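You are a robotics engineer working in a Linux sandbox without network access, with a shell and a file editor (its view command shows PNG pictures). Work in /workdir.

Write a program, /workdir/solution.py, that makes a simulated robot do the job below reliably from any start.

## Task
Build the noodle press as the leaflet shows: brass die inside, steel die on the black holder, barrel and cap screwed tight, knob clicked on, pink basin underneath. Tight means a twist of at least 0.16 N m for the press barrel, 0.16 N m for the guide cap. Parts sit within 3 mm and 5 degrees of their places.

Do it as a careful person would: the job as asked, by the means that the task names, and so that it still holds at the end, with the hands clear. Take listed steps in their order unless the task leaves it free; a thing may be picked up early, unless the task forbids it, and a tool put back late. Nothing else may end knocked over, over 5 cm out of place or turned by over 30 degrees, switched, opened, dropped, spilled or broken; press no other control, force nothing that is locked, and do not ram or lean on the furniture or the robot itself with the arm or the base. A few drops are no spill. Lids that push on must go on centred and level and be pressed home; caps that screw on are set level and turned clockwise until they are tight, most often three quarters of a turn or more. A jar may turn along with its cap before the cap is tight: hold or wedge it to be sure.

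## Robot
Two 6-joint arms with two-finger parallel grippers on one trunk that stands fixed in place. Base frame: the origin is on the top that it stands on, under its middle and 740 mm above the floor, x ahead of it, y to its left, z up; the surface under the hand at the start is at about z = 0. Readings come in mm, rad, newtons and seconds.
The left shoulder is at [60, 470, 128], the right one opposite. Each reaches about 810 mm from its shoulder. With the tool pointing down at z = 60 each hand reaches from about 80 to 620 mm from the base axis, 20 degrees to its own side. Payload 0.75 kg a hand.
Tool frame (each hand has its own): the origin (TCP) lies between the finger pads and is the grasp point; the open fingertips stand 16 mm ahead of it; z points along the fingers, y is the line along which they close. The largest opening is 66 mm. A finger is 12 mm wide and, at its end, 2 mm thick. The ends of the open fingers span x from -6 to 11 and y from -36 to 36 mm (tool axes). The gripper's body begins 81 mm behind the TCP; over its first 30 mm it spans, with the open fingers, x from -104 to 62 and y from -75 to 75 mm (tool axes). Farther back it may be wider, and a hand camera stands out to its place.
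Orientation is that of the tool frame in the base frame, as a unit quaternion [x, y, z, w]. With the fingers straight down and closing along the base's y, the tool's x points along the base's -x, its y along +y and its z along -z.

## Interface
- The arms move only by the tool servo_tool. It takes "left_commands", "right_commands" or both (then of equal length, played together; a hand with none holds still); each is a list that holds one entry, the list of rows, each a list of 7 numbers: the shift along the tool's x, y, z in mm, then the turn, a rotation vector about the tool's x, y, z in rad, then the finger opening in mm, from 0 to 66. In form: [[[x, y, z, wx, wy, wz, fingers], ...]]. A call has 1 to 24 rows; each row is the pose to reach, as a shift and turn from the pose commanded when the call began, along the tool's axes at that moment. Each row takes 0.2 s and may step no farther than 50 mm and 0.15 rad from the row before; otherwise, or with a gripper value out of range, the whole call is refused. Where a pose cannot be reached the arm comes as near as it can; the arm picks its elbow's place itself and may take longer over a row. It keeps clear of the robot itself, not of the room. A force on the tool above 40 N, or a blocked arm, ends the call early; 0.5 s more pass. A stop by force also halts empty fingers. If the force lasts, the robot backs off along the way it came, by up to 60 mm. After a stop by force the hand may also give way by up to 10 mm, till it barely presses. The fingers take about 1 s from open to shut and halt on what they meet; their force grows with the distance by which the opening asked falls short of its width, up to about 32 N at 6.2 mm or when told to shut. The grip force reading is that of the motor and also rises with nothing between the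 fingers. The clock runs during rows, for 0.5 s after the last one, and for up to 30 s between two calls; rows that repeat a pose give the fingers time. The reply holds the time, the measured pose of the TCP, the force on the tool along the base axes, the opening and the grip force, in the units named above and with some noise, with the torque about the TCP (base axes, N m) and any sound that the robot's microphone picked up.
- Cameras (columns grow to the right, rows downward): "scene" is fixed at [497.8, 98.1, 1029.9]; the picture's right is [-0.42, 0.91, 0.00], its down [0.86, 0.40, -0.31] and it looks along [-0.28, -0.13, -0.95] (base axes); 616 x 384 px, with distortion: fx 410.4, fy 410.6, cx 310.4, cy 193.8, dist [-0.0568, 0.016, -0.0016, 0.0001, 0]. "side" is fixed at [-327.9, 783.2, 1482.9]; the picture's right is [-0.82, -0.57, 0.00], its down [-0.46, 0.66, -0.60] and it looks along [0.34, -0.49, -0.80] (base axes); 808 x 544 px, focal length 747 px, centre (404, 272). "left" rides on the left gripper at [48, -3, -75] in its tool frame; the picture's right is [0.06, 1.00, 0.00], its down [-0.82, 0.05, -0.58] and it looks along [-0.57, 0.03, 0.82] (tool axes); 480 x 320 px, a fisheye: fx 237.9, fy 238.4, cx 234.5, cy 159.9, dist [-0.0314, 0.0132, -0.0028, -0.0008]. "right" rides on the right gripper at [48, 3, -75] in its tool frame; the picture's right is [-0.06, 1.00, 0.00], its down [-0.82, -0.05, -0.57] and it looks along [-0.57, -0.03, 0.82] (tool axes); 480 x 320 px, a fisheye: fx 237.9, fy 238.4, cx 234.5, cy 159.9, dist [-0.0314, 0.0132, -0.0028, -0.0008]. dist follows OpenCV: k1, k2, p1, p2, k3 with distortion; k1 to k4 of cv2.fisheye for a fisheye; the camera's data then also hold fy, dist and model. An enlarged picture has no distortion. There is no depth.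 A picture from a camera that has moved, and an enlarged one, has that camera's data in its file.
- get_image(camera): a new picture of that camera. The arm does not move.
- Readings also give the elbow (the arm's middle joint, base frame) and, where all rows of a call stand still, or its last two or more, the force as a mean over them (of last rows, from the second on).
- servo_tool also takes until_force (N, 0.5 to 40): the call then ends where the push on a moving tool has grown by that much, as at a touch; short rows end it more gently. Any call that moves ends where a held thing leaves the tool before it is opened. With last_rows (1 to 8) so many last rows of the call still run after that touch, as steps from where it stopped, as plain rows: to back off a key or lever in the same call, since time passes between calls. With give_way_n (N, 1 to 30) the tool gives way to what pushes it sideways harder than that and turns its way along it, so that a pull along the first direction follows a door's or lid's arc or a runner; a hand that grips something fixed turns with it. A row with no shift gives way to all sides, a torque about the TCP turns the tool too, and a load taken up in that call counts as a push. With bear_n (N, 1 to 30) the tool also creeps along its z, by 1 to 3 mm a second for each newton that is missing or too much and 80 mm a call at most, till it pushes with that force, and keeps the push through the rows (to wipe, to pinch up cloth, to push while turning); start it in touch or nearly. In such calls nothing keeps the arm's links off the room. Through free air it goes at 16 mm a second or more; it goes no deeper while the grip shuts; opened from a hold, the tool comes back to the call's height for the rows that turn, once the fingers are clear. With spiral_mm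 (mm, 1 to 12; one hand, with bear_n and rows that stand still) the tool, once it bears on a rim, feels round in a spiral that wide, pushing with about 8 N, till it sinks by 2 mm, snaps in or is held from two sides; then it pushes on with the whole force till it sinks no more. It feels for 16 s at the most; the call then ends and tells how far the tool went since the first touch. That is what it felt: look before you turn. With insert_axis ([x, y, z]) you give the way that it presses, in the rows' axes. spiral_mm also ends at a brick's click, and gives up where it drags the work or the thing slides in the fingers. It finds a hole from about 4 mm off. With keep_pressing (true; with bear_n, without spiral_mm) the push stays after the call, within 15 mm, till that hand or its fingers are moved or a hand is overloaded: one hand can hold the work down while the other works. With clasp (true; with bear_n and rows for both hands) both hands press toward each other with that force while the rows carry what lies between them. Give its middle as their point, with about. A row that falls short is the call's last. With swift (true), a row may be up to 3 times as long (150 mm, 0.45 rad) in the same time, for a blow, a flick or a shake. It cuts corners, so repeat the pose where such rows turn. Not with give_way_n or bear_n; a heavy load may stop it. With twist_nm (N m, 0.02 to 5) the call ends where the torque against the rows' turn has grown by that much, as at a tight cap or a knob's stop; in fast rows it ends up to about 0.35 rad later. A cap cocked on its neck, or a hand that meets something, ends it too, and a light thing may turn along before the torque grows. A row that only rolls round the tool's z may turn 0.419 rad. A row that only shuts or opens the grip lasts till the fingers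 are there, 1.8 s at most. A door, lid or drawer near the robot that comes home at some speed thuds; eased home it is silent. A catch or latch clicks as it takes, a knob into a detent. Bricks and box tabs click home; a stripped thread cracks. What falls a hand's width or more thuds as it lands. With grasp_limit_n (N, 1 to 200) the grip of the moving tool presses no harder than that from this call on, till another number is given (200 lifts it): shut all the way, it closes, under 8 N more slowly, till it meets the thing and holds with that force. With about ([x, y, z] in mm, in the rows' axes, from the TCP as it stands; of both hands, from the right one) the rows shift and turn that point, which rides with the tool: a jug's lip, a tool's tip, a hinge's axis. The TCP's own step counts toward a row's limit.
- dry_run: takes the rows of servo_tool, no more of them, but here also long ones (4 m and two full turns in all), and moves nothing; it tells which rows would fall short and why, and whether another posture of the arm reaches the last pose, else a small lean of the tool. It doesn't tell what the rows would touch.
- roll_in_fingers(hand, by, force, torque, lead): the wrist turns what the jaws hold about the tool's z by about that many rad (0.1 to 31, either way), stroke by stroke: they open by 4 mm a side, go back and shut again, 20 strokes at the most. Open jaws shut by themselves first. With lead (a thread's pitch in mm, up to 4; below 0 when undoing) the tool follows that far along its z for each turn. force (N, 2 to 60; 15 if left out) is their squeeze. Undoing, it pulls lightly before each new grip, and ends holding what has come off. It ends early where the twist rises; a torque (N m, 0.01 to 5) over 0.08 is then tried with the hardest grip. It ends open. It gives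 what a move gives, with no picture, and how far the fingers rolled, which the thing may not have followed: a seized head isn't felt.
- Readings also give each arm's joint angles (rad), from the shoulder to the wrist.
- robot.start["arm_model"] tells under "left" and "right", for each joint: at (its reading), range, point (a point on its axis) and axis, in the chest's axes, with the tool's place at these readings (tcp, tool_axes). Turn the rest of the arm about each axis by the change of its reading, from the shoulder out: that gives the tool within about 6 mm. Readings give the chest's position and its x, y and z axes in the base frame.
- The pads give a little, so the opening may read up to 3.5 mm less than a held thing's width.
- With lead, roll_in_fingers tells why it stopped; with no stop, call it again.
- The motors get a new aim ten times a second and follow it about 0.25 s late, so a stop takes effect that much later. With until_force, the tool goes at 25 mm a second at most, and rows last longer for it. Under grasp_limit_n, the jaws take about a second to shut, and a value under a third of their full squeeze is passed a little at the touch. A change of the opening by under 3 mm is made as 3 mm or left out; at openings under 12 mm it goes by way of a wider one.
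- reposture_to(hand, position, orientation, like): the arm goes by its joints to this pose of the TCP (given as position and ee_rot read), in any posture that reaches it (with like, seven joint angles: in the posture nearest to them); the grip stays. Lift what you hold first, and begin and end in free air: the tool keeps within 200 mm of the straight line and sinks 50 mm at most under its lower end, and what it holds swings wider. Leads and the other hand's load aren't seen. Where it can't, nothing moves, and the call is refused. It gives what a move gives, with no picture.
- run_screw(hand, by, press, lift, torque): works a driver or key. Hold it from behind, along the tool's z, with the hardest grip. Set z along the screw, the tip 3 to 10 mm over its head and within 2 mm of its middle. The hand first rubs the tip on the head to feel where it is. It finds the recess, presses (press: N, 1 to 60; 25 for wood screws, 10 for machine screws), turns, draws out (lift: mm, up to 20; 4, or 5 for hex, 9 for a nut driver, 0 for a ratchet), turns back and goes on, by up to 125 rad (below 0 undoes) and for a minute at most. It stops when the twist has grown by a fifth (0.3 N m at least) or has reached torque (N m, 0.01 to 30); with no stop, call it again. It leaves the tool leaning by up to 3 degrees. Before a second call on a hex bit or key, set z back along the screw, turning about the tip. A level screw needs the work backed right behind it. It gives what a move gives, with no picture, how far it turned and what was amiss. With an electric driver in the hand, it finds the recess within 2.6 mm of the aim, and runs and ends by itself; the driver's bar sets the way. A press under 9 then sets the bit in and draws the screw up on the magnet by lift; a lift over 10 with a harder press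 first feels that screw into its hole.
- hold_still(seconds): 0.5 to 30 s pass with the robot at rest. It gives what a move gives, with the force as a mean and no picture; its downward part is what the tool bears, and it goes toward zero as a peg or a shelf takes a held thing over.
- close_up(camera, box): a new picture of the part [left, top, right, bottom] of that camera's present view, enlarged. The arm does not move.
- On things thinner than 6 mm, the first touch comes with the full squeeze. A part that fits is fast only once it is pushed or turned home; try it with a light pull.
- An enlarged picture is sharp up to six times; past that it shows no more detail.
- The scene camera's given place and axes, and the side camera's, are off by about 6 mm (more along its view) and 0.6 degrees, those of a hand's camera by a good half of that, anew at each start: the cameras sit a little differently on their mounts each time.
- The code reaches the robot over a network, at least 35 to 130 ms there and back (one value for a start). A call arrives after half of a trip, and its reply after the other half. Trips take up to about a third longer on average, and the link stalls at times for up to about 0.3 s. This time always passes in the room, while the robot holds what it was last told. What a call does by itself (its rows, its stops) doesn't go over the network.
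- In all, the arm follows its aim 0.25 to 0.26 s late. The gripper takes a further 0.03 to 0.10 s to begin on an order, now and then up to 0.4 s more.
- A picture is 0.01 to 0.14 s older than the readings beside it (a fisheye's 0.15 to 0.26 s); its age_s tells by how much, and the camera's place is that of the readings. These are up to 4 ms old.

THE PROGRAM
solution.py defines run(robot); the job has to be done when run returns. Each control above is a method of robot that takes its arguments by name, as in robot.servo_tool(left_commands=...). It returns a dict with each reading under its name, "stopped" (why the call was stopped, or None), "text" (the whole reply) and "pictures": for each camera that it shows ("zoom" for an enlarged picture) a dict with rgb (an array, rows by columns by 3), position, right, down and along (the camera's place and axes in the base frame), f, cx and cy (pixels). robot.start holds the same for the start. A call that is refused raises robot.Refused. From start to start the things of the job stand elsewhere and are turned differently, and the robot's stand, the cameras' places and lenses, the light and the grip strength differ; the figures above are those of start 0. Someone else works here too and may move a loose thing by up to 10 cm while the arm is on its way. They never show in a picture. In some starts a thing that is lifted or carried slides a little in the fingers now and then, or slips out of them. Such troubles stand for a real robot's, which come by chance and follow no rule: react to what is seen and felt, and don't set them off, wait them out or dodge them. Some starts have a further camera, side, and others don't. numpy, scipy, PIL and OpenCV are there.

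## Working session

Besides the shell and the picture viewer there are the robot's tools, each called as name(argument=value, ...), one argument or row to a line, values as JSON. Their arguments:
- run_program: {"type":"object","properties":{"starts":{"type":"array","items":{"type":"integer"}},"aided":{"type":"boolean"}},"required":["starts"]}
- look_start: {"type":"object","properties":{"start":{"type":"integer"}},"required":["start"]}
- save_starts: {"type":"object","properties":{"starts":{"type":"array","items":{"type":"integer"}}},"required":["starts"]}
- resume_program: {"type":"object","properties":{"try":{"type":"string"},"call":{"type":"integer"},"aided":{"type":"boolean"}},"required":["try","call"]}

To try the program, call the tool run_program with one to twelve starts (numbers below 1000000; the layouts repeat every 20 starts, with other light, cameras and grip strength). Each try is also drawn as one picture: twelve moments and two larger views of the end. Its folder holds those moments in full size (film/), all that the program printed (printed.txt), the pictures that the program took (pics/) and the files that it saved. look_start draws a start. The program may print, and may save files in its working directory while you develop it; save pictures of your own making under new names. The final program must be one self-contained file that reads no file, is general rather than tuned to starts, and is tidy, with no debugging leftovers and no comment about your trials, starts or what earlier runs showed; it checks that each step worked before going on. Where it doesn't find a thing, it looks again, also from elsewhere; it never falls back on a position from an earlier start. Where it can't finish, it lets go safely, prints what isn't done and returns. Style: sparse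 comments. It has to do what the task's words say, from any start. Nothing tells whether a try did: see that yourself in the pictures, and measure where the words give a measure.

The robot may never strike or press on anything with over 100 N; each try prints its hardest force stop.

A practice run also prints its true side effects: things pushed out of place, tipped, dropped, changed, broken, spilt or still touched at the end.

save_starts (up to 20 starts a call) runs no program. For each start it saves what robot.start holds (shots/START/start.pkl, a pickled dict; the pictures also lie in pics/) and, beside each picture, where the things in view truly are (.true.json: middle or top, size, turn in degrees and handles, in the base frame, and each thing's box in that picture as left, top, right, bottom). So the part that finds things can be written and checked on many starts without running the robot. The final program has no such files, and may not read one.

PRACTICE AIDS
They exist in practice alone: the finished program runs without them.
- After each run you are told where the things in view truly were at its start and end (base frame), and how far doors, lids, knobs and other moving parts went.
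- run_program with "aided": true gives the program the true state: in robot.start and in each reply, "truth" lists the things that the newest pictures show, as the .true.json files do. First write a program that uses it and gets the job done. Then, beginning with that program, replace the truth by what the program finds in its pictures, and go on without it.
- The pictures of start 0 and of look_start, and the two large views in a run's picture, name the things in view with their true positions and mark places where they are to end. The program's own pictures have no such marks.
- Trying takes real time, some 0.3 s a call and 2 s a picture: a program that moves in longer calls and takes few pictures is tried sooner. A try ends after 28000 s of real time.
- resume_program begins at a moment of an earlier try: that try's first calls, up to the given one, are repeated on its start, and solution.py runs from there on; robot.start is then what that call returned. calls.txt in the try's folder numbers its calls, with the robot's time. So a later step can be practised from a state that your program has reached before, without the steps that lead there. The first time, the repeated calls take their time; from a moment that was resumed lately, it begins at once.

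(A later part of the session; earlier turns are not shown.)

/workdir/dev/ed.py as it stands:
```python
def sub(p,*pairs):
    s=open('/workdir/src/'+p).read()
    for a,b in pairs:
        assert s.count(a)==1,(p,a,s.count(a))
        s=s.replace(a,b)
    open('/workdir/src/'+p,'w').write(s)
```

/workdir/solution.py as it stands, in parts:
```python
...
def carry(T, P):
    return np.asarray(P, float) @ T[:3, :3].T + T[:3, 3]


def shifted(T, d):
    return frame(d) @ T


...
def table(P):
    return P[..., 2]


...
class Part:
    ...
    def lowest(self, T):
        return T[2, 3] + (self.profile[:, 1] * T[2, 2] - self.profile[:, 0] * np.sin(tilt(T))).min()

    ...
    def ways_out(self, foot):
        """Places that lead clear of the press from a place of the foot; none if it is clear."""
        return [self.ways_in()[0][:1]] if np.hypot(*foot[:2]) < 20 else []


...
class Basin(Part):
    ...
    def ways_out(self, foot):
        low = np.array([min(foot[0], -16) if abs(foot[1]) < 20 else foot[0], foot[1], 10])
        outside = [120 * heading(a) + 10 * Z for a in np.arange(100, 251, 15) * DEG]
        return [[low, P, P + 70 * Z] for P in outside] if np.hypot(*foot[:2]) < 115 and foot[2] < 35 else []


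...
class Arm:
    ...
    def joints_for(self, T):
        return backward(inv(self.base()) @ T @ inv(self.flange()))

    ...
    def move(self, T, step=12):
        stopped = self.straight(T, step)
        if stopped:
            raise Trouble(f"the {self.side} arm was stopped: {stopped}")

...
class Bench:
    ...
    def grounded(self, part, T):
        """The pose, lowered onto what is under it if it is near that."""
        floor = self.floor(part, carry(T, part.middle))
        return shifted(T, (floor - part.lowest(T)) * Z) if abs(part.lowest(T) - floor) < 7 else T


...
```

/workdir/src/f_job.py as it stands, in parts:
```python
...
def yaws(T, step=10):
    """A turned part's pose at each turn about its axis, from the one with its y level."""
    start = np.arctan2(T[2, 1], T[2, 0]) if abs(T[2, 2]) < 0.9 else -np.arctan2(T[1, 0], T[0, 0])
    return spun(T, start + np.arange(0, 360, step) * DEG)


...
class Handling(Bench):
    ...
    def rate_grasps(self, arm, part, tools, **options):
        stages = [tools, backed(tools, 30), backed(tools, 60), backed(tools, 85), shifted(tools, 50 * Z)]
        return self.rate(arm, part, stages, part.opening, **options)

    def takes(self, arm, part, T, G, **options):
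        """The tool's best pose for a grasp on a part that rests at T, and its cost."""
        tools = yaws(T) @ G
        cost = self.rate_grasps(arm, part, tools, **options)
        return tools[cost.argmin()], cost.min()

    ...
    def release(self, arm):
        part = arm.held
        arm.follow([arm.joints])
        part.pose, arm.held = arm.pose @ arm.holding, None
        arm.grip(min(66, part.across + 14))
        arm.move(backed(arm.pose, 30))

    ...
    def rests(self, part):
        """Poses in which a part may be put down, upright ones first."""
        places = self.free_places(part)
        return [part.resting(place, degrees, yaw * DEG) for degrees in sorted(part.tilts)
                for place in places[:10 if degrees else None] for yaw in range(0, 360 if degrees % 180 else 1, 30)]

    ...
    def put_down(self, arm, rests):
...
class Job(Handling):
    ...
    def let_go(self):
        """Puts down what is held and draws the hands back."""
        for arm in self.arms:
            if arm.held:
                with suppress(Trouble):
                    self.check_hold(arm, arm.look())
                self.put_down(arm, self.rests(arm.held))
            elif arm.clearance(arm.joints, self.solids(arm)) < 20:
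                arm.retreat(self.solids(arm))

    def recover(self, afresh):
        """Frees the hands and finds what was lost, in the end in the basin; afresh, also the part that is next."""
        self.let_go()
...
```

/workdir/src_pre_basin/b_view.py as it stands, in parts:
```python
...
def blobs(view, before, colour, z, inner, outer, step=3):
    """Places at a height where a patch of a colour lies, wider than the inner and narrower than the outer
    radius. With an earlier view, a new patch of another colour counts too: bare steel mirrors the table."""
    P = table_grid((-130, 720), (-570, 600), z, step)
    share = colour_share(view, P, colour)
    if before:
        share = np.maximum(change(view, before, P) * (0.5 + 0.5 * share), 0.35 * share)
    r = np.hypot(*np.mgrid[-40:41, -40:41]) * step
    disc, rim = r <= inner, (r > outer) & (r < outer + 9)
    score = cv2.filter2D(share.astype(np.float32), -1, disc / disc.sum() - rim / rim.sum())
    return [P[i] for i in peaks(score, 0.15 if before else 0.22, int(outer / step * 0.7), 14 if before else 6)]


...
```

```bash
cd /workdir; sed -n 115,145p src/b_view.py; cat src/c_parts.py; cat dev/ed.py
```

```text
    difference = np.linalg.norm(difference - np.median(difference, axis=(0, 1)), axis=2)
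    return np.clip(view.sample(view.project(P), cv2.dilate(difference, np.ones((3, 3)))) / 0.1 - 0.7, 0, 1)


def dark(view, P):
    """Which of the points show the robot's black, or a like tone."""
    return view.sample(view.project(P))[..., 0] < np.median(view.tones[..., 0]) - 0.65


def blobs(view, before, colour, z, inner, outer, step=3):
    """Places at a height where a patch of a colour lies, wider than the inner and narrower than the outer
    radius. With an earlier view, a new patch of another colour counts too: bare steel mirrors the table."""
    P = table_grid((-130, 720), (-570, 900 if before else 600), z, step)
    share = colour_share(view, P, colour)
    if before:
        share = np.maximum(change(view, before, P) * (0.5 + 0.5 * share), 0.35 * share * (P[..., 1] < 600))
    r = np.hypot(*np.mgrid[-40:41, -40:41]) * step
    disc, rim = r <= inner, (r > outer) & (r < outer + 9)
    score = cv2.filter2D(share.astype(np.float32), -1, disc / disc.sum() - rim / rim.sum())
    return [P[i] for i in peaks(score, 0.15 if before else 0.22, int(outer / step * 0.7), 14 if before else 6)]


# An edge model is an array of rows: point, tangent, outward direction, and the weights of the three
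# tones (bright, red, warm) that are higher inside. With no weights any contrast counts.
ANY = np.zeros(3)
BRIGHT, RED, WARM = np.eye(3)


def edge_rows(P, tangent, out, tone):
    return np.hstack([P, *(np.broadcast_to(a, P.shape) for a in (tangent, out, tone))])



# ---------------------------------------------------------------- parts

class Part:
    """A turned part: z runs along its axis from the middle of its foot.

    pieces: convex profiles with their creases. patch: height, inner and outer radius of its colour.
    tilts: how it may rest on the table. across: its width at the height hold, where the tool's point
    pad takes it. shifting: where it is taken to be moved, from its top's side and from its foot's.
    seat: its foot in the stand's frame. gates: heights over the seat where it has to pass a tight place.
    play, slack: how far aside and how high it may seem when seated. tight: its foot's height when
    screwed down, taken at the height turning."""
    holes, hole, tone, tight, fast = (), 0, ANY, None, True
    play, slack = 4.0, 2.5
    best_lean, steepest, lean_cost = 10, 60, 1 / 30

    def __init__(self):
        self.profile = np.vstack([profile for profile, _ in self.pieces])
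        self.radius, self.height = self.profile.max(0)
        self.middle, self.size = self.height / 2 * Z, max(1.2 * self.radius, 0.6 * self.height)
        self.opening, self.anchor = min(66, self.across + 24), self.middle
        self.purchase = self.height - self.hold + TIP[2] - self.pad[2]
        self.pose = self.first = self.last = None
        self.mounted, self.vain_searches, self.turns = False, 0, 0.0

    @property
    def done(self):
        return self.mounted and self.fast

    def fills(self, width):
        return -5 < width - self.across < 4

    def outline(self, eye):
        return np.vstack([lathe(profile, eye, creases, self.tone) for profile, creases in self.pieces])

    def marks(self, eye):
        return self.bores(self.height) if eye[2] > self.height else []

    def bores(self, z):
        return [ring(p + z * Z, self.hole, ANY, int(6 + self.hole * (2 + self.hole))) for p in self.holes]

    def edges(self, eye):
        grazing = abs(unit(eye - self.middle)[2]) < 0.25
        return np.vstack([self.outline(eye), *([] if grazing else self.marks(eye))])

    def solids(self, T):
        return [turned_solid(T, profile) for profile, _ in self.pieces]

    def balls(self, n=12):
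        """Small balls (x, y, z, radius) along the part's rims."""
        return np.array([[*(r - 2) * heading(a)[:2], np.clip(z, 2, self.height - 2), 2] for profile, _ in self.pieces
                         for r, z in (profile[0], max(profile), profile[-1]) for a in np.arange(n) * 2 * np.pi / n])

    def exposed(self, view, T, others):
        """How much of the part a view shows."""
        P = carry(T, self.outline(carry(inv(T), view.eye))[::3, :3])
        return (view.inside(view.project(P)) & ~hidden(others, P, view.eye, -2) & ~hidden(view.fingers, P, view.eye, 0.8)).mean()

    def lowest(self, T):
        return T[2, 3] + (self.profile[:, 1] * T[2, 2] - self.profile[:, 0] * np.sin(tilt(T))).min()

    def resting(self, place, degrees, yaw=0.0):
        """The pose on the table with its middle over a place."""
        T = frame(place, rot(yaw * Z) @ rot(degrees * DEG * Y)) @ frame(-self.middle)
        return shifted(T, -self.lowest(T) * Z)

    def rested(self, T):
        """The pose without the tilt that the camera's errors give it."""
        off = min((tilt(T) - degrees * DEG for degrees in self.tilts), key=abs)
        return turned(T, off * unit(np.cross(T[:3, 2], Z)), carry(T, self.hold * Z)) if abs(off) < 0.06 else T

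    def sits(self, T):
        """Whether a pose, taken from its seat, is that of a seated part."""
        x, y, z = carry(T, self.hold * Z)
        return np.hypot(x, y) < self.play and -7 < z - self.hold < self.slack and tilt(T) < 4 * DEG

    def locate(self, view, T, spread, reach, others, axes=np.eye(3)):
        prior = T
        plain = Outline(self) if len(self.holes) > 1 else self
        T = slide(view, plain, T, others, reach)[0] if reach else T
        T = fit([view], plain, T, spread, [5, 3, 1.7], others, axes, prior).pose
        marks = self.marks(carry(inv(T), view.eye))
        if len(marks) > 1:
            E = np.vstack(marks)
            rims = np.array([E[:, :3] + d * E[:, 6:9] for d in (-0.5, 0.5)])
            turns = [frame(R=rot(a * Z)) for a in np.arange(0, 60, 2) * DEG]
            turn = max(turns, key=lambda U: contrast(np.subtract(*view.sample(view.project(carry(T @ U, rims)))), ANY).mean())
            T = T @ turn
            prior = prior @ frame(R=rot(rotvec(inv(prior) @ T) * Z))
        return fit([view], self, T, spread, [1.7, 1, 0.6], others, axes, prior)

    def grasp(self, lean, height=None):
        """The tool's pose in the part's frame."""
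        R = attitude(0, lean * DEG)
        return frame(((height or self.hold) + 3 * abs(np.sin(lean * DEG))) * Z - R @ self.pad, R)

    def grasps(self):
        """Grasps to set it on with, and how much each is to be avoided: leaning far forward, the camera loses the stand."""
        leans = range(-self.steepest, self.steepest + 1, 5)
        return [(self.grasp(lean), self.lean_cost * abs(lean - self.best_lean) + (lean > 45)) for lean in leans]

    def other_grasps(self):
        """Grasps to move it or turn it over with, by the fingers' lowest corners."""
        turns = [(attitude(0, lean * DEG), self.pad + 3 * np.sin(2 * lean * DEG) * X, lean) for lean in range(-175, 181, 5)]
        return [(frame(self.shifting[abs(lean) > 90] * Z - R @ corner, R), 0.3 * (lean < 0)) for R, corner, lean in turns]

    def ways_in(self):
        """Places of the foot, from the seat, that lead to it."""
        return [[(self.gates[0] + 15) * Z, 0 * Z]]

    def ways_out(self, foot):
        """Places that lead clear of the press from a place of the foot; none if it is clear."""
        return [self.ways_in()[0][:1]] if np.hypot(*foot[:2]) < 20 else []


class Outline:
    def __init__(self, part):
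        self.edges, self.solids, self.middle = part.outline, part.solids, part.middle


def circle_of(n, r, start=0.0):
    return [r * heading(start + 2 * np.pi * i / n) for i in range(n)]


class Die(Part):
    pieces = ([(20.2, 15), (21, 14.2), (21, 4.6)], ()), ([(13.9, 4.6), (13.9, 1.2), (12.5, 0)], ())
    patch, tilts, mass = (12, 15, 27), (0, 180, 90), 0.1
    across, hold, shifting, pad, gates = 42, 9, (9.5, 7), np.array([4, 0, 14.0]), (5,)

    def marks(self, eye):
        return super().marks(eye) if eye[2] > 0 else self.bores(0)


class BrassDie(Die):
    name, colour, tone = "brass die", "brass", WARM
    holes, hole = [0 * X, *circle_of(6, 5.5), *circle_of(12, 11, 15 * DEG)], 1.07
    seat = NECK - 5 * Z


class SteelDie(Die):
    name, colour = "steel die", "steel"
    holes, hole = [0 * X, *circle_of(6, 9.1)], 2.6
    seat = HOLDER - 5 * Z


class Barrel(Part):
    name, colour = "barrel", "steel"
    pieces = ([(24.7, 85), (24.7, 18.8)], (0,)), ([(24.7, 18.8), (28.6, 16.9), (28.6, 0)], (0, 1, 2))
    patch, tilts, mass = (32, 18, 55), (93, 0, 180), 0.3
    across, hold, shifting, pad = 50, 50, (45, 40), np.array([2, 0, 4.0])
    best_lean, steepest, lean_cost = 40, 110, 1 / 150
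    seat, gates, play, slack = 92 * Z, (11,), 5, 4
    tight, turning, fast = 85.7, 60, False

    def marks(self, eye):
        return [ring(85 * Z, 22.8)] if eye[2] > 85 else [ring(0 * Z, 22)] if eye[2] < 0 else []


class Plunger(Part):
    name, colour = "plunger", "steel"
    pieces = (([(3.6, 125), (5, 123.4), (5, 109)], ()), ([(6, 109), (6, 14.5)], (0,)),
              ([(20.8, 14.5), (21.3, 14), (21.3, 0.5), (20.8, 0)], ()))
    patch, tilts, mass = (11, 15, 30), (0, 98), 0.2
    across, hold, shifting, pad = 12, 90, (42, 42), np.array([2, 0, 5.0])
    best_lean, steepest, lean_cost = 10, 100, 1 / 60
    seat, gates, play, slack = 103 * Z, (68,), 6, 12

    def __init__(self):
        super().__init__()
        self.anchor = 7 * Z


class Cap(Part):
    name, colour, tone = "cap", "brass", WARM
    pieces = ([(27.9, 21), (29, 18), (29, 2), (28.5, 0)], (0, 3)),
    holes, hole = [0 * X], 6.95
    patch, tilts, mass = (16, 23, 36), (0, 180, 90), 0.15
    across, hold, shifting, pad = 57, 10, (13.5, 7.5), np.array([3, 0, 10.0])
    best_lean = 20
    seat, gates, slack = 163 * Z, (65, 8), 3
    tight, turning, fast = 157, 12, False

    def marks(self, eye):
        return super().marks(eye) if eye[2] > 0 else [ring(0 * Z, 25.8)]


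class Knob(Part):
    name, colour = "knob", "walnut"
    pieces = (([(14.2, 36), (19.7, 34.5), (22.1, 32.6), (23, 30.3), (23, 21.8), (21.6, 19.3), (13, 14)], ()),
              ([(13, 14), (13, 0)], ()))
    patch, tilts, mass = (27, 17, 32), (0, 180, 90, 65), 0.03
    across, hold, shifting, pad = 46, 26, (26, 22), np.array([3, 0, 8.0])
    best_lean = 20
    seat, gates, play, slack, fast = 212 * Z, (16,), 4.5, 5, False


class Basin(Part):
    name, colour = "basin", "pink"
    pieces = ([(70, 46.5), (63.5, 25.4), (48.5, 0.5)], (0,)),
    patch, tilts, mass = (35, 55, 80), (0,), 0.06
    across, hold, pad = 3, 35, np.array([3, 0, 5.0])
    seat, gates, play = 4 * Z, (3,), 2.2

    def shell(self, T):
        outer, inner = turned_solid(T, self.profile), turned_solid(T, [(69.5, 200), (69.5, 46.5), (63, 25.4), (51, 5.4)])
        return [lambda P: np.maximum(outer(P), -inner(P))]

    def marks(self, eye):
        inner = ring(46.5 * Z, 67.7, -BRIGHT, 160)
        return [inner[facing(inner, eye)]] if eye[2] > self.height else []

    def locate(self, view, T, spread, reach, others, axes=np.eye(3)):
        """The rim's inner edge is often faint: it only serves to tell the outer one from it."""
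        T = super().locate(view, T, spread, reach, others, axes).pose
        return fit([view], Outline(self), T, spread, [0.6], others, axes)

    def grasps(self, leans=range(-30, 41, 10), slants=(17,)):
        """The fingers straddle the wall."""
        turns = [(rot(-slant * DEG * X) @ attitude(yaw, lean * DEG), abs(lean) / 40 + (slant - 17) / 8)
                 for yaw in (0, np.pi) for lean in leans for slant in slants]
        return [(frame((0, 65, self.hold) - R @ self.pad, R), dislike) for R, dislike in turns]

    def other_grasps(self):
        return self.grasps(range(-65, 66, 5), (17, 23))

    def ways_in(self):
        low = np.array([-16, 0, 10])
        return [[low + 110 * heading(a) + 85 * Z, low + 110 * heading(a), low, 0 * Z] for a in (95 * DEG, 135 * DEG, 180 * DEG)]

    def ways_out(self, foot):
        low = np.array([min(foot[0], -16) if abs(foot[1]) < 20 else foot[0], foot[1], 10])
        outside = [120 * heading(a) + 10 * Z for a in np.arange(100, 251, 15) * DEG]
        return [[low, P, P + 70 * Z] for P in outside] if np.hypot(*foot[:2]) < 115 and foot[2] < 35 else []
def sub(p,*pairs):
    s=open('/workdir/src/'+p).read()
    for a,b in pairs:
        assert s.count(a)==1,(p,a,s.count(a))
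        s=s.replace(a,b)
    open('/workdir/src/'+p,'w').write(s)
```

```bash
cd /workdir; cat src/d_arm.py
```

```text
# ---------------------------------------------------------------- arms

DOWN, TIP = np.diag([-1.0, 1, -1]), np.array([4, 0, 16.0])
LOW = np.array([-0.95, -1.75, 0.5, -2.95, 0.25, -2.95])
HIGH = np.array([1.315, 1.18, 3.0, 2.95, 2.15, 2.95])
# Each joint's dead band (rad): unloaded, and for each N m that it bears; its sag under the arm and under a load.
FRICTION, BINDING = np.array([4.7, 2.6, 3.5, 3.2, 2.6, 5.6]) / 1000, np.array([0, 1.12, 1.12, 1, 1, 0]) / 1000
SAG, GIVE = np.array([0, 2.3, 2.1, 6, 6, 0]) / 1000, np.array([0, 6, 6, 20, 20, 20]) / 1000


def attitude(yaw, lean=0.0, side=0.0):
    """Fingers down, leaning toward the heading yaw; the camera looks that way too."""
    return rot(yaw * Z) @ rot(-lean * Y) @ rot(side * X) @ DOWN


def spin(axis, a):
    return Rotation.from_rotvec(np.multiply.outer(np.ravel(a), axis)).as_matrix().reshape(np.shape(a) + (3, 3))


def forward(q):
    """The tool's poses and the elbow's places, from the shoulder."""
    upper = spin(Z, q[..., 0]) @ spin(Y, q[..., 1])
    fore = upper @ spin(Y, q[..., 2])
    elbow = upper @ [59.55, 0, 300]
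    T = np.tile(np.eye(4), q.shape[:-1] + (1, 1))
    T[..., :3, :3] = fore @ spin(Z, q[..., 3]) @ spin(Y, q[..., 4]) @ spin(Z, q[..., 5])
    T[..., :3, 3] = elbow + 300 * fore[..., 2] + 199.7 * T[..., :3, 2]
    return T, elbow


def backward(T):
    """The joint angles; out of reach the elbow comes out straight."""
    x, y, z = np.moveaxis(T[..., :3, 3] - 199.7 * T[..., :3, 2], -1, 0)
    upper, kink = np.hypot(59.55, 300), np.arctan2(59.55, 300)
    bend = np.arccos(np.clip((x * x + y * y + z * z - upper ** 2 - 300 ** 2) / (600 * upper), -1, 1))
    waist = np.arctan2(y, x)
    shoulder = np.arctan2(np.hypot(x, y), z) - np.arctan2(300 * np.sin(bend), upper + 300 * np.cos(bend)) - kink
    M = np.swapaxes(spin(Z, waist) @ spin(Y, shoulder + bend + kink), -1, -2) @ T[..., :3, :3]
    return np.stack([waist, shoulder, bend + kink, np.arctan2(M[..., 1, 2], M[..., 0, 2]),
                     np.arccos(np.clip(M[..., 2, 2], -1, 1)), np.arctan2(M[..., 2, 1], -M[..., 2, 0])], -1)


def between(A, B, step, turn):
    """Even steps from one pose to another, none longer than step or turning by more than turn."""
    d, w = B[:3, 3] - A[:3, 3], rotvec(B @ inv(A))
    n = int(max(np.linalg.norm(d) / step, np.linalg.norm(w) / turn)) + 1
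    return np.array([frame(A[:3, 3] + k * d, rot(k * w) @ A[:3, :3]) for k in np.arange(1, n + 1) / n])


def gap(A, B):
    return np.linalg.norm(B[:3, 3] - A[:3, 3]), np.linalg.norm(rotvec(B @ inv(A)))


def hand_balls(width):
    """Balls (x, y, z, radius) that cover the hand."""
    balls = []
    for z in (16, 8, 0, -10, -22, -36, -50, -64):
        k = 16 - z
        balls += [(x, s * (width / 2 + y), z, 1 + k / 14)
                  for s in (1, -1) for x in (-1.2 - 0.36 * k, 4, 9.6 + 0.2 * k) for y in (0.1 * k, 2 + 0.44 * k)]
    balls += [(x, y, z, 20) for x in (-18, 18) for y in np.linspace(-62, 62, 6) for z in (-92, -112)]
    balls += [(x, y, z, 20) for x in (-50, -76, -102) for y in (-15, 15) for z in (-110, -135)]
    balls += [(52, 0, -79, 18), (45, 0, -105, 22)] + [(0, 0, z, 42) for z in (-140, -170, -200)]
    return np.array(balls)


class Arm:
    """Poses and joint angles are the true ones, as the camera has calibrated them, unless named motor."""

    def __init__(self, robot, side):
        self.robot, self.side = robot, side
        self.shoulder = np.array([60, 470 if side == "left" else -470, 128.0])
        self.errors, self.trim, self.sightings, self.base_doubt = np.zeros(21), np.eye(4), [], 15
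        self.read(robot.start)
        self.aim, self.opening, self.held, self.holding = self.motor_pose, 66.0, None, None
        self.usual = self.motor
        self.park = backward(frame((240, -0.04 * self.shoulder[1], 172), DOWN))
        self.bias, self.adrift = np.zeros(6), True
        camera = camera_frame(robot.start["pictures"][side])
        self.given_mount = frame((48, -2.9 * np.sign(self.shoulder[1]), -74.6), (inv(self.motor_pose) @ camera)[:3, :3])
        self.camera_shift = (camera - self.motor_pose @ self.given_mount)[:3, 3]
        self.before, self.snags = None, []
        self.mount, self.knows_fingers, self.heard_snap = self.given_mount, False, False

    def read(self, reply):
        self.reply, self.width = reply, reply[self.side + "_gripper_width"]
        self.motor_pose = frame(reply[self.side + "_position"], Rotation.from_quat(reply[self.side + "_ee_rot"]).as_matrix())
        self.motor = backward(shifted(self.motor_pose, -self.shoulder))

    def corrected(self, motor, errors):
        return motor + errors[:6] + errors[6:12] * (motor - self.usual)

    def motor_for(self, q):
        return (q - self.errors[:6] + self.errors[6:12] * self.usual) / (1 + self.errors[6:12])

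    def room(self, q):
        """How far a posture keeps from the joints' limits."""
        motor = self.motor_for(q) * [-np.sign(self.shoulder[1]), 1, 1, 1, 1, 1]
        return np.minimum(motor - LOW, HIGH - motor).min(-1)

    def wariness(self, q):
        """How near each posture comes to those in which something went wrong."""
        return sum(np.maximum(0, 1 - np.abs(q - snag).max(-1) / 0.4) for snag in self.snags) + np.zeros(q.shape[:-1])

    def base(self):
        return self.trim @ frame(self.shoulder + self.errors[12:15])

    def flange(self):
        return frame(self.errors[15:18], rot(self.errors[18:]))

    def pose_at(self, q):
        return self.base() @ forward(q)[0] @ self.flange()

    def joints_for(self, T):
        return backward(inv(self.base()) @ T @ inv(self.flange()))

    @property
    def joints(self):
        return self.corrected(self.motor, self.errors)

    @property
    def pose(self):
        return self.pose_at(self.joints)

    @property
    def foot(self):
        """Where the held part's foot is."""
        return carry(self.pose, self.holding[:3, 3])

    @property
    def twist(self):
        """The torque with which the hand turns clockwise, seen from above."""
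        return self.reply[self.side + "_moment"][2]

    @property
    def parked(self):
        return np.abs(self.joints - self.park).max() < 0.15

    def bearing(self, P):
        return np.arctan2(*(P - self.shoulder)[1::-1])

    def solid(self):
        T, elbow = forward(self.joints)
        wrist = carry(T, -199.7 * Z)
        links = np.linspace(0 * Z, elbow, 6), np.linspace(elbow, wrist, 7), np.linspace(wrist, T[:3, 3], 4)
        centres = carry(self.base(), np.vstack(links))
        radii = np.r_[np.full(13, 60), 70, 125, 100, 50]
        return lambda P: (np.linalg.norm(P[..., None, :] - centres, axis=-1) - radii).min(-1)

    # --- seeing

    def view(self, pic):
        motor = backward(shifted(camera_frame(pic) @ inv(self.given_mount), -self.shoulder - self.camera_shift))
        tool = self.pose_at(self.corrected(motor, self.errors))
        view = View(pic, tool @ self.mount, tool, Fingers(self.width).shape(tool))
        view.camera = self
        self.motor = view.motor = motor
        return view

    def look(self):
        return self.view(self.robot.get_image(camera=self.side)["pictures"][self.side])

    def zoom(self, view, P, radius):
        return self.view(close_up(self.robot, self.side, view, P, np.clip(radius * view.scale(P), 40, 158) * np.ones(2)))

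    def find_fingers(self, pic):
        """Measures where the camera sits on the hand."""
        view, fingers = View(pic, self.given_mount), Fingers(self.width)
        T = slide(view, fingers, ORIGIN, (), 8)[0]
        T, share, _ = fit([view], fingers, T, [4, 4, 5, 0.004, 0.004, 0.004], [6, 5, 3, 2, 1, 0.5], prior=ORIGIN)
        note("fingers", self.side, share, T[:3, 3])
        if share > 0.8:
            self.mount, self.knows_fingers = inv(T) @ self.given_mount, True

    def calibrate(self, view, seen, stand):
        """Fits the arm's errors to all views of the stand so far; what is left of the last is trimmed off."""
        doubt = np.linalg.inv(seen.information + np.diag(np.repeat([30, 0.1], 3) ** -2.0))
        weight = np.linalg.cholesky(np.linalg.inv(doubt + np.diag(np.repeat([0.4, 0.002], 3) ** 2))).T
        self.sightings.append((view.motor, inv(seen.pose) @ view.T, weight))
        left = self.refit(stand)
        local = np.diag(np.repeat([2, 0.003], 3) ** 2)
        x = -local @ np.linalg.solve(local + doubt, left)
        self.trim = shifted(turned(ORIGIN, x[3:], carry(stand, Stand.middle)), x[:3])

    def refit(self, stand):
        motors, cameras, weights = map(np.array, zip(*self.sightings))
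        cameras = stand @ cameras
        spread = np.repeat([0.04, 0.008, self.base_doubt, 0.8, 0.004], [6, 6, 3, 3, 3])
        spread[14] = 1.5

        def misses(x):
            e = x * spread
            T = frame(self.shoulder + e[12:15]) @ forward(self.corrected(motors, e))[0] @ frame(e[15:18], rot(e[18:])) @ self.mount
            turn = Rotation.from_matrix(T[:, :3, :3] @ np.swapaxes(cameras[:, :3, :3], 1, 2)).as_rotvec()
            return np.hstack([(T - cameras)[:, :3, 3] + np.cross(turn, carry(stand, Stand.middle) - cameras[:, :3, 3]), turn])

        def misfit(x):
            return np.r_[(weights @ misses(x)[..., None]).ravel(), x]

        x = self.errors / spread
        for step in range(4):
            r = misfit(x)
            J = np.stack([(misfit(x + 1e-4 * e) - r) / 1e-4 for e in np.eye(len(x))], 1)
            w = 1 / (1 + (r / 4) ** 2) if step and len(motors) > 4 else np.ones(len(r))
            x = x - np.linalg.solve((J.T * w) @ J, (J.T * w) @ r)
        self.errors, self.trim = x * spread, np.eye(4)
        return misses(x)[-1]

    # --- moving

    def band(self, motor):
        """The middle and the half-width of the commands that leave the joints at rest."""
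        T, elbow = forward(motor[..., None, :] + np.eye(7, 6) * 1e-4)
        own = elbow[..., 2] + 1.5 * T[..., 2, 3] - 210 * T[..., 2, 2]
        load = self.held.mass * (T[..., 2, :] @ self.holding @ np.r_[self.held.middle, 1]) if self.held else 0 * own
        own, load = (98.1 * (height[..., 6:] - height[..., :6]) for height in (own, load))
        return motor + self.bias - SAG * own - GIVE * load, FRICTION + BINDING * np.abs(own + load)

    def motor_poses(self, motor):
        return frame(self.shoulder) @ forward(np.array(motor))[0]

    def rezero(self):
        """Sets the commanded pose outright: rows are relative to it, and it isn't told."""
        aim = self.motor_poses(self.band(self.motor)[0])
        try:
            self.read(self.robot.reposture_to(hand=self.side, position=aim[:3, 3].tolist(), like=self.reply[self.side + "_joint angles"],
                                              orientation=Rotation.from_matrix(aim[:3, :3]).as_quat().tolist()))
        except self.robot.Refused:
            return
        self.aim, self.adrift = self.motor_pose if self.reply["stopped"] else aim, False

    def send(self, aims, opening=None, **options):
        """Plays motor poses as rows. Returns why the call was stopped, or None."""
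        self.opening = self.opening if opening is None else float(opening)
        rows = [[*map(float, D[:3, 3]), *map(float, rotvec(D)), self.opening] for D in inv(self.aim) @ np.array(aims)]
        before = self.motor_pose
        try:
            self.read(self.robot.servo_tool(**{self.side + "_commands": [rows]}, **options))
        except self.robot.Refused as refusal:
            raise Trouble(f"a move was refused: {refusal}") from refusal
        text = self.reply["text"]
        stopped = self.reply["stopped"] or ("out of reach" if "out of reach" in text else None)
        self.heard_snap |= "snap" in text or "click" in text
        if stopped:
            self.aim, self.adrift = self.motor_pose, True
        elif "bear_n" in options:
            self.aim, self.adrift = shifted(self.aim, (self.motor_pose - before)[:3, 3]), True
        else:
            self.aim = aims[-1]
        if self.held and self.opening == 0 and ("left the tool" in text or self.width < self.held.across - 7):
            part, self.held = self.held, None
            part.last = carry(self.pose @ self.holding, part.middle)
            raise Trouble(f"the {part.name} slipped out of the fingers")
        return stopped

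    def follow(self, path, rest=True, **options):
        """Follows joint angles row by row, leading each joint by its friction."""
        if self.adrift:
            self.rezero()
        motors = self.motor_for(np.array(path))
        middles, halves = self.band(motors)
        push, pushes = np.zeros(6), []
        for step in np.diff([self.motor, *motors], axis=0):
            push = np.clip(push + step / 0.0015, -1, 1)
            pushes.append(push)
        aims = list(middles + halves * pushes)
        aims = self.motor_poses(aims + [aims[-1], aims[-1], middles[-1]] if rest else aims)
        aims = [T for A, B in zip([self.aim, *aims], aims) for T in between(A, B, 47, 0.14)]
        while aims:
            stopped = self.send(aims[:22], **options)
            if stopped:
                return stopped
            aims = aims[22:]

    def paced(self, corners, step=30):
        """Rows along straight lines in joint space, with a soft start and end."""
        dense = np.vstack([np.linspace(a, b, 40) for a, b in zip(corners, corners[1:])])
        T = forward(dense)[0]
        turn = Rotation.from_matrix(T[1:, :3, :3] @ np.swapaxes(T[:-1, :3, :3], 1, 2)).magnitude()
        cost = np.max([np.linalg.norm(np.diff(T[:, :3, 3], axis=0), axis=1) / step, turn / 0.105,
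                       np.abs(np.diff(dense, axis=0)).max(1) / 0.14], axis=0)
        s = np.r_[0, np.cumsum(cost + 1e-9)]
        n = int(s[-1]) + 3
        speed = np.minimum(1, np.minimum(np.arange(n) + 1, n - np.arange(n)) / 2.5)
        at = np.cumsum(speed) / speed.sum() * s[-1]
        return np.stack([np.interp(at, s, column) for column in dense.T], 1)

    def straight(self, T, step=12, **options):
        path = self.joints_for(between(self.pose, T, step, 0.07))
        if self.room(path).min() < -0.12 or np.abs(np.diff([self.joints, *path], axis=0)).max() > 0.6:
            raise Trouble(f"the {self.side} arm can't reach that far")
        return self.follow(path, **options)

    def move(self, T, step=12):
        stopped = self.straight(T, step)
        if stopped:
            raise Trouble(f"the {self.side} arm was stopped: {stopped}")

    def bear(self, force, rows, **options):
        """Creeps down till the hand pushes with a force."""
        return self.send([self.aim] * rows, bear_n=force, insert_axis=[*map(float, -self.pose[2, :3])], **options)

    def settle(self, T, point, across, height, tries=8):
        """Steps up to a pose till a point of the tool's frame is in its place. The wrist takes the last steps."""
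        for _ in range(tries):
            miss, angle = carry(T, point) - carry(self.pose, point), gap(self.pose, T)[1]
            aside = np.hypot(*miss[:2])
            if aside < across and abs(miss[2]) < height and angle < 0.025:
                break
            if aside < 2.2 and abs(miss[2]) < height and angle < 0.016:
                J = ((self.pose_at(self.joints + 1e-4 * np.eye(6)[3:5]) - self.pose) @ np.r_[point, 1])[:, :2] / 1e-4
                step = np.linalg.solve(J @ J.T + 900 * np.eye(2), J @ miss[:2])
                goal = self.joints + np.r_[0, 0, 0, step, 0]
                stopped = self.follow([goal])
            else:
                goal = self.joints_for(T)
                stopped = self.straight(T)
            self.bias = np.clip(self.bias + 0.4 * (goal - self.joints), -0.006, 0.006)
            if stopped:
                raise Trouble(f"the {self.side} arm was stopped: {stopped}")

    def grip(self, opening, **options):
        self.send([self.aim] * 2, opening, **options)

    def clearances(self, q, solids, balls):
        """How far each of the hand's balls, and eight along the forearm, stay from the solids at each posture."""
        T, elbow = forward(q)
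        P = carry(self.flange(), balls[:, :3]) @ np.swapaxes(T[..., :3, :3], -1, -2) + T[..., None, :3, 3]
        k = np.linspace(0, 1, 9)[1:, None]
        wrist = T[..., :3, 3] - 199.7 * T[..., :3, 2]
        P = np.concatenate([P, elbow[..., None, :] * k + wrist[..., None, :] * (1 - k)], -2)
        return distance(solids, carry(self.base(), P)) - np.r_[balls[:, 3], np.full(8, 42)]

    def clearance(self, q, solids):
        balls = hand_balls(max(self.width, self.opening))
        if self.held:
            load = self.held.balls()
            balls = np.vstack([balls, np.c_[carry(self.holding, load[:, :3]), load[:, 3]]])
        return self.clearances(q, solids, balls).min(-1)

    def raised(self, q, height):
        T = shifted(self.pose_at(q), height * Z)
        wrist = carry(T, -199.7 * Z) - self.shoulder
        inward = max(0, np.hypot(*wrist[:2]) - np.sqrt(max(590 ** 2 - wrist[2] ** 2, 0)))
        return self.joints_for(shifted(T, -inward * unit(wrist * [1, 1, 0])))

    def route(self, goal, solids):
        """The shortest way by joints, lifted at either end as need be, that keeps well clear; or None."""
        start, ways = self.joints, []
        for a, b in [(0, 0), *((a, b) for a in (0, 50, 120, 200, 300) for b in (0, 50, 120, 200, 300) if a or b)]:
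            corners = [start, self.raised(start, a), self.raised(goal, b), goal]
            if self.room(np.array(corners[1:3])).min() > min(self.room(start), 0) - 0.02:
                ways.append(self.paced(corners))
        ends = self.clearance(np.array([start, goal]), solids)
        best = None
        for way in sorted(ways, key=len):
            P = self.pose_at(np.array([start, *way]))[:, :3, 3]
            wanted = np.minimum(25, (ends + 0.3 * cdist(P, P[[0, -1]])).min(1))
            lack = (wanted[1:] - self.clearance(way, solids)).max()
            if best is None or lack < best[0]:
                best = lack, way
            if lack < 2:
                break
        return best[1] if best and best[0] < 14 else None

    def go(self, goal, solids):
        way = self.route(goal, solids)
        if way is None:
            raise Trouble(f"the {self.side} arm has no clear way")
        self.trim, self.bias = np.eye(4), np.zeros(6)
        stopped = self.follow(way)
        if stopped:
            raise Trouble(f"the {self.side} arm was stopped: {stopped}")

    def retreat(self, solids):
        """Draws the empty hand back by the way that gains the most room."""
        inward = unit((self.shoulder - self.pose[:3, 3]) * [1, 1, 0])
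        shifts = [far * unit(lift * Z + draw * inward - self.pose[:3, 2]) for far in (25, 50) for lift in (0, 1) for draw in (0, 0.4, 1)]
        ways = [self.joints_for(between(self.pose, shifted(self.pose, d), 8, 1)) for d in shifts]
        ways = [way for way in ways if self.room(way).min() > min(0, self.room(self.joints)) - 0.02]
        if ways:
            self.follow(max(ways, key=lambda way: np.minimum(self.clearance(way, solids), 25).mean()))

    def viewpoints(self, P, far, solids, leans=(0, 0.25, 0.5), sides=(0,)):
        """Clear postures from which the camera sees a point, just below the fingertips."""
        R = np.array([attitude(self.bearing(P) + a, b, c) for a in np.arange(-2.4, 2.5, 0.3) for b in leans for c in sides])
        T = np.tile(np.eye(4), (len(R), 1, 1))
        T[:, :3, :3], T[:, :3, 3] = R, P - R @ (self.mount[:3, 3] + far * np.array([-0.33, 0, 0.944]))
        q = self.joints_for(T)
        q = q[(self.room(q) > 0.03) & (self.wariness(q) < 0.5)]
        return q[self.clearance(q, solids) > 20] if len(q) else q
```

```bash
cd /workdir; cat dev/x15.py; echo ------; cat dev/x12.py; echo -----; cat dev/x16.py; sed -n 283,290p src/f_job.py
```

```text
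# dev only: drops parts over the basin's opening
_mount = Job.mount
def _spill(self, arm, part):
    r = np.random.default_rng(int(DEV["robot"].start["pictures"]["scene"]["rgb"].sum()) + len(part.name))
    if part.name in SPILL and not getattr(part, "spoilt", False):
        part.spoilt = True
        for _ in range(30):
            place = self.stand[:3, 3] + r.uniform(52, 66) * heading(r.uniform(1.3, 5.0))
            T = frame(place + (r.uniform(100, 125) if part.seat[2] < 100 else r.uniform(190, 215)) * Z)
            if distance(self.fixtures(), carry(T, part.balls()[:, :3])).min() < 6: continue
            tool, cost = self.takes(arm, part, T, inv(arm.holding), spare=0)
            if np.isfinite(cost):
                arm.go(arm.joints_for(tool), self.solids(arm))
                arm.held = None; arm.grip(66); DEV["robot"].hold_still(seconds=2)
                part.last, part.pose = carry(T, part.middle), None
                for cam in ("scene", arm.side):
                    t = [t for t in DEV["robot"].get_image(camera=cam).get("truth", []) if t["name"] == NAMES[part.name]]
                    if t: print("fell", (np.array(t[0]["centre"]) - self.stand[:3, 3]).round(), t[0]["tilt"]); break
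                raise Trouble(f"spilt {part.name}")
    _mount(self, arm, part)
Job.mount = _spill
SPILL = ("steel die", "brass die", "cap", "knob")
------

_mount = Job.mount
def _perch(self, arm, part):
    if part.name in PERCH and not getattr(part, "spoilt", False):
        part.spoilt = True
        T = self.stand @ frame(PERCH[part.name])
        tool, cost = self.takes(arm, part, T, inv(arm.holding), spare=0)
        if np.isfinite(cost):
            arm.go(arm.joints_for(shifted(tool, 50 * Z)), self.solids(arm))
            arm.move(shifted(tool, 8 * Z))
            self.release(arm); arm.move(shifted(arm.pose, 50 * Z))
            part.last, part.pose = carry(T, part.middle) + [0, 30, 100], None
            raise Trouble(f"perched {part.name}")
    _mount(self, arm, part)
Job.mount = _perch
PERCH = {"brass die": (44, -102, 29), "cap": (35, -110, 24), "knob": (88, 0, 85)}
-----

# dev only: lets the barrel go far to the left; spills the steel die into the basin; perches the brass die
_mount16 = Job.mount
def _far(self, arm, part):
    if part.name == "barrel" and not getattr(part, "spoilt", False):
        part.spoilt = True
        self.put_down(arm, [part.resting((376, 740, 0), 93, yaw * DEG) for yaw in range(0, 360, 30)])
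        self.park(); part.last, part.pose = np.array([370, 100, 150.0]), None
        raise Trouble("barrel far")
    _mount16(self, arm, part)
Job.mount = _far
SPILL = ("steel die",)
    def make_way(self, part, holds):
        """Moves a part, or else what hinders it, a step toward being taken with one of some holds."""
        rests, good = self.rests(part), [hold for hold in holds if hold[0] < holds[0][0] + 1.3]
        handy = (T for T in rests if self.best_hold(part, T, good))
        righter = [T for T in rests if tilt(T) < tilt(part.pose) - 0.5]
        turning = ranked(hold for T in righter[:2] for hold in self.grips(part, T))
        halfway = (T for T in rests if self.best_hold(part, T, turning))
        crowded = part.pose if holds else self.stand @ frame(part.seat)
```

```bash
cd /workdir; cat > /tmp/e.py <<'EOF'
import sys; sys.path.insert(0,'dev')
from ed import sub
sub('b_view.py',
 ("(-570, 900 if before else 600)", "(-570, 600)"),
 ("0.35 * share * (P[..., 1] < 600))", "0.35 * share)"))
sub('f_job.py',
 ('''        """The tool's best pose for a grasp on a part that rests at T, and its cost."""
        tools = yaws(T) @ G
        cost = self.rate_grasps(arm, part, tools, **options)
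''','''        """The tool's best pose for a grasp on a part that rests at T, and its cost. It must be able to bring the part away."""
        tools, foot = yaws(T) @ G, T[:3, 3] - carry(self.stand, part.seat)
        cost, ways = self.rate_grasps(arm, part, tools, **options), part.ways_out(foot)
        if ways and np.isfinite(cost).any():
            room = [[arm.room(arm.joints_for(shifted(tools, P - foot))) for P in way] for way in ways]
            cost[np.min(room, 1).max(0) < 0] = np.inf
'''),
 ('''                self.put_down(arm, self.rests(arm.held))
            elif''','''                try:
                    self.put_down(arm, self.rests(arm.held))
                except Trouble:
                    if not self.leave(arm):
                        raise
            elif'''),
 ('''        self.release(arm)
        part.pose = self.grounded(part, part.pose)

''','''        self.release(arm)
        part.pose = self.grounded(part, part.pose)

    def leave(self, arm):
        """Sets the held part down where it is, if that is just over the table. Returns whether it did."""
        part = arm.held
        height = part.lowest(arm.pose @ arm.holding) if part else np.inf
        if height < 25:
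            arm.move(shifted(arm.pose, -max(height - 1, 0) * Z), 4)
            self.release(arm)
            part.pose = self.grounded(part, part.pose)
        return height < 25

'''))
EOF
python /tmp/e.py; sh dev/build.sh dev/x15.py; python -m pyflakes solution.py | head; awk 'length>140' src/*.py; cat dev/p13.py | head -50
```

```text
            note("see stand", fits[-1].share, fits[-1].pose[:3, 3], rotvec(fits[-1].pose) / DEG, show=(zoom if view.tool is None else view, self.model, fits[-1].pose, ()))
        note("sight", seen.share, carry(seen.pose, NECK) - carry(self.stand, NECK), rotvec(seen.pose) / DEG, len(views), show=(views[-1], self.model, seen.pose, others))
        note("measure", part.name, seen.share, carry(seen.pose, part.middle) - carry(T, part.middle), swing(T[:3, 2], seen.pose[:3, 2]) / DEG, show=(zoom, part, seen.pose, others))
        note("cocked", part.name, seen.share, carry(seen.pose, part.middle) - middle, tilt(seen.pose) / DEG, show=(zoom, part, seen.pose, others))
# planner-only: random rests of a dropped part -> how fetch gets on
from p1 import *
import core
class Got(BaseException): pass
def case(args):
    k,i=args; r=np.random.default_rng(1000*k+i); n=int(r.integers(20)); j=make(n); part=j.parts[k]; story=[]
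    home=carry(part.pose,part.middle)
    for p in j.parts[:k]:
        p.pose=j.stand@frame(p.tight*Z if p.tight else p.seat); p.mounted=p.fast=True
    part.pose=None; deg=DEGS[k][i%len(DEGS[k])]
    while True:
        place=home+r.uniform(0,1.1)*(j.stand[:3,3]-home)+r.normal(0,70,3)*[1,1,0]
        T=part.resting(place*[1,1,0],deg,r.uniform(0,6.28)); T=shifted(T,(j.floor(part,carry(T,part.middle))-part.lowest(T))*Z)
        if place[0]>-40 and distance([*j.fixtures()[1:],*j.loose()],carry(T,part.balls(24)[:,:3])).min()>1 and distance([*j.fixtures()[1:],*j.loose()],carry(T,part.middle))>5: break
    part.pose=T
    def note(*a,**kw):
        if a[0]=='PLAN': raise Got
        if a[0]=='SHIFT': story.append(f"S{'' if a[1]==part.name else a[1][:3]}{a[4]:.0f}")
        if a[0]=='RAKE': story.append('R'); part.pose=shifted(part.pose,RAKE*a[3]); raise Trouble('raked')
    core.note=note
    def pick(arm,p,G): arm.held=p; p.mounted=False
    def put(arm,rests): arm.held.pose=rests[0]; arm.held=None
    j.pick,j.put_down=pick,put; t=time.time(); ok=False
    for attempt in range(4):
        try: j.fetch(part)
        except Got: ok=True; break
        except Trouble as e:
            if 'raked' not in str(e): story.append('X'); break
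    return ok,len(story),f"{part.name} {i} L{n} t{deg} {(place-j.stand[:3,3])[:2].round()} {np.arctan2(T[1,2],T[0,2])/DEG:.0f}: {' '.join(story)} {'ok' if ok else 'FAIL'} {time.time()-t:.0f}s"
DEGS={1:(0,180,180,90),2:(0,180,180,90),3:(93,93,93,180),4:(98,),5:(0,180,180,90),6:(0,180,90,65)}
if __name__=='__main__':
    ks=[int(c) for c in sys.argv[1]]; ids=range(int(sys.argv[2])) if len(sys.argv)==3 else [int(a) for a in sys.argv[3:]]
    with Pool(2) as P: res=P.map(case,[(k,i) for k in ks for i in ids],1)
    print(sum(r[0] for r in res),'of',len(res),'steps',np.bincount([r[1] for r in res]))
    print("\n".join(r[2] for r in res if not r[0] or r[1]>3 or len(sys.argv)>3))
python3.13: No module named pyflakes
```

run_program(
  starts=[378,383,369,374],
  aided=true,
)

```text
start 378: the program ran to its end; ended at 1412 s after 1032 calls; force stops 0; side effects: np bowl is still touched; picture: runs/063_start378/film.png
truly, at the start (base frame, mm): noodle basin middle [44.0, 263.0, 24.0], turned 27.0 degrees; fine die middle [114.0, -103.0, 8.0], turned -86.0 degrees; coarse die middle [27.0, -122.0, 8.0], turned -170.0 degrees; press plunger middle [275.0, -178.0, 63.0], turned 42.0 degrees; press barrel middle [256.0, 228.0, 27.0], turned 105.0 degrees; guide cap middle [228.0, -371.0, 11.0], turned -125.0 degrees; wooden knob middle [50.0, -252.0, 18.0], turned 44.0 degrees; leaflet middle [432.0, 110.0, 133.0], turned -90.0 degrees
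truly, at the end (base frame, mm): 
fell [-35.   7.  17.] 180
156 Setback: spilt steel die
270 Setback: not found: steel die
377 Setback: the steel die is not where it should be
432 Setback: the plunger slid in the fingers
451 Setback: the steel die is not where it should be
fell [-16.  14.  17.] 180
659 Setback: spilt brass die
723 Setback: not found: brass die
797 Setback: the brass die slipped out of the fingers
860 Setback: not found: brass die
895 Setback: the brass die slipped out of the fingers
958 Setback: not found: brass die
1020 Setback: no place to put the basin down
1023 Setback: no place to put the basin down
1026 Setback: no place to put the basin down
1029 Setback: no place to put the basin down
Stopped: no place to put the basin down
Not done: basin, brass die, barrel, plunger, cap, knob

start 383: the program ran to its end; ended at 2125 s after 1691 calls; force stops 1, the hardest at 40 N; side effects: none; picture: runs/063_start383/film.png
truly, at the start (base frame, mm): noodle basin middle [257.0, 274.0, 24.0], turned -112.0 degrees; fine die middle [447.0, -363.0, 8.0], turned -8.0 degrees; coarse die middle [202.0, -220.0, 8.0], turned 125.0 degrees; press plunger middle [529.0, -301.0, 63.0], turned -102.0 degrees; press barrel middle [532.0, 310.0, 27.0], turned 44.0 degrees; guide cap middle [451.0, -181.0, 11.0], turned -101.0 degrees; wooden knob middle [286.0, -318.0, 18.0], turned -149.0 degrees; leaflet middle [613.0, 20.0, 133.0], turned -89.0 degrees
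truly, at the end (base frame, mm): noodle basin middle [368.0, 9.0, 28.0], turned -72.0 degrees; coarse die middle [403.0, -97.0, 21.0], turned -90.0 degrees; press plunger middle [367.0, 9.0, 166.0], turned -61.0 degrees; press barrel middle [367.0, 10.0, 128.0], turned 58.0 degrees; guide cap middle [367.0, 10.0, 168.0], turned 129.0 degrees; wooden knob middle [367.0, 9.0, 230.0], turned 47.0 degrees
fell [19. 16. 17.] 180
140 Setback: spilt steel die
266 Setback: not found: steel die
392 Setback: the left arm was stopped: stopped in row 14 (left hand): the force on the tool passed its limit at 40 N (the readings are from after the stop); the commanded pose is now the measured one
fell [-43.  16.  17.] 0
592 Setback: spilt brass die
662 Setback: not found: brass die
fell [-211.  -65.   11.] 0
1080 Setback: spilt cap
1226 Setback: the basin is caught on its way down
fell [-128.  -61.   18.] 180
1574 Setback: spilt knob
The press is built.

start 369: the program ran to its end; ended at 1426 s after 1049 calls; force stops 0; side effects: none; picture: runs/063_start369/film.png
truly, at the start (base frame, mm): noodle basin middle [205.0, 264.0, 24.0], turned -132.0 degrees; fine die middle [314.0, -407.0, 8.0], turned 92.0 degrees; coarse die middle [290.0, -319.0, 8.0], turned 160.0 degrees; press plunger middle [356.0, -263.0, 63.0], turned 83.0 degrees; press barrel middle [390.0, 123.0, 27.0], turned -86.0 degrees; guide cap middle [406.0, -388.0, 11.0], turned -45.0 degrees; wooden knob middle [14.0, -226.0, 18.0], turned -167.0 degrees; leaflet middle [584.0, 1.0, 133.0], turned -90.0 degrees
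truly, at the end (base frame, mm): noodle basin middle [317.0, -39.0, 28.0], turned -139.0 degrees; coarse die middle [353.0, -148.0, 21.0], turned -30.0 degrees; press plunger middle [318.0, -40.0, 166.0], turned 113.0 degrees; press barrel middle [317.0, -40.0, 128.0], turned 50.0 degrees; guide cap middle [317.0, -40.0, 168.0], turned -92.0 degrees; wooden knob middle [318.0, -40.0, 230.0], turned 144.0 degrees
fell [-144.   21.    8.] 180
138 Setback: spilt steel die
fell [16. 16. 17.] 0
264 Setback: spilt brass die
333 Setback: not found: brass die
fell [-98.  94.  14.] 174
718 Setback: spilt cap
fell [-182.  -43.   19.] 65
945 Setback: spilt knob
The press is built.

start 374: the program ran to its end; ended at 969 s after 722 calls; force stops 0; side effects: none; picture: runs/063_start374/film.png
truly, at the start (base frame, mm): noodle basin middle [227.0, 203.0, 24.0], turned 167.0 degrees; fine die middle [169.0, -135.0, 8.0], turned -157.0 degrees; coarse die middle [242.0, -331.0, 8.0], turned -80.0 degrees; press plunger middle [73.0, -218.0, 63.0], turned -85.0 degrees; press barrel middle [350.0, 347.0, 27.0], turned -22.0 degrees; guide cap middle [327.0, -220.0, 11.0], turned 21.0 degrees; wooden knob middle [355.0, -352.0, 18.0], turned 176.0 degrees; leaflet middle [561.0, 1.0, 133.0], turned -87.0 degrees
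truly, at the end (base frame, mm): noodle basin middle [81.0, 220.0, 24.0], turned 130.0 degrees; fine die middle [71.0, 198.0, 13.0], turned -148.0 degrees; coarse die middle [352.0, -47.0, 21.0], turned -109.0 degrees; press plunger middle [73.0, -218.0, 63.0], turned -85.0 degrees; press barrel middle [350.0, 347.0, 27.0], turned -22.0 degrees; guide cap middle [327.0, -220.0, 11.0], turned 21.0 degrees; wooden knob middle [355.0, -352.0, 18.0], turned 176.0 degrees
fell [  0. -14.  17.] 180
145 Setback: spilt steel die
271 Setback: not found: steel die
498 Setback: the brass die slipped out of the fingers
fell [  5. -29.  17.] 180
529 Setback: spilt brass die
589 Setback: not found: brass die
651 Setback: no way to take the brass die out of the basin
658 Setback: no way to take the brass die out of the basin
671 Setback: no way to take the brass die out of the basin
684 Setback: no way to take the brass die out of the basin
697 Setback: no way to take the brass die out of the basin
710 Setback: no way to take the brass die out of the basin
723 Setback: no way to take the brass die out of the basin
Stopped: no way to take the brass die out of the basin
Not done: basin, brass die, barrel, plunger, cap, knob
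```

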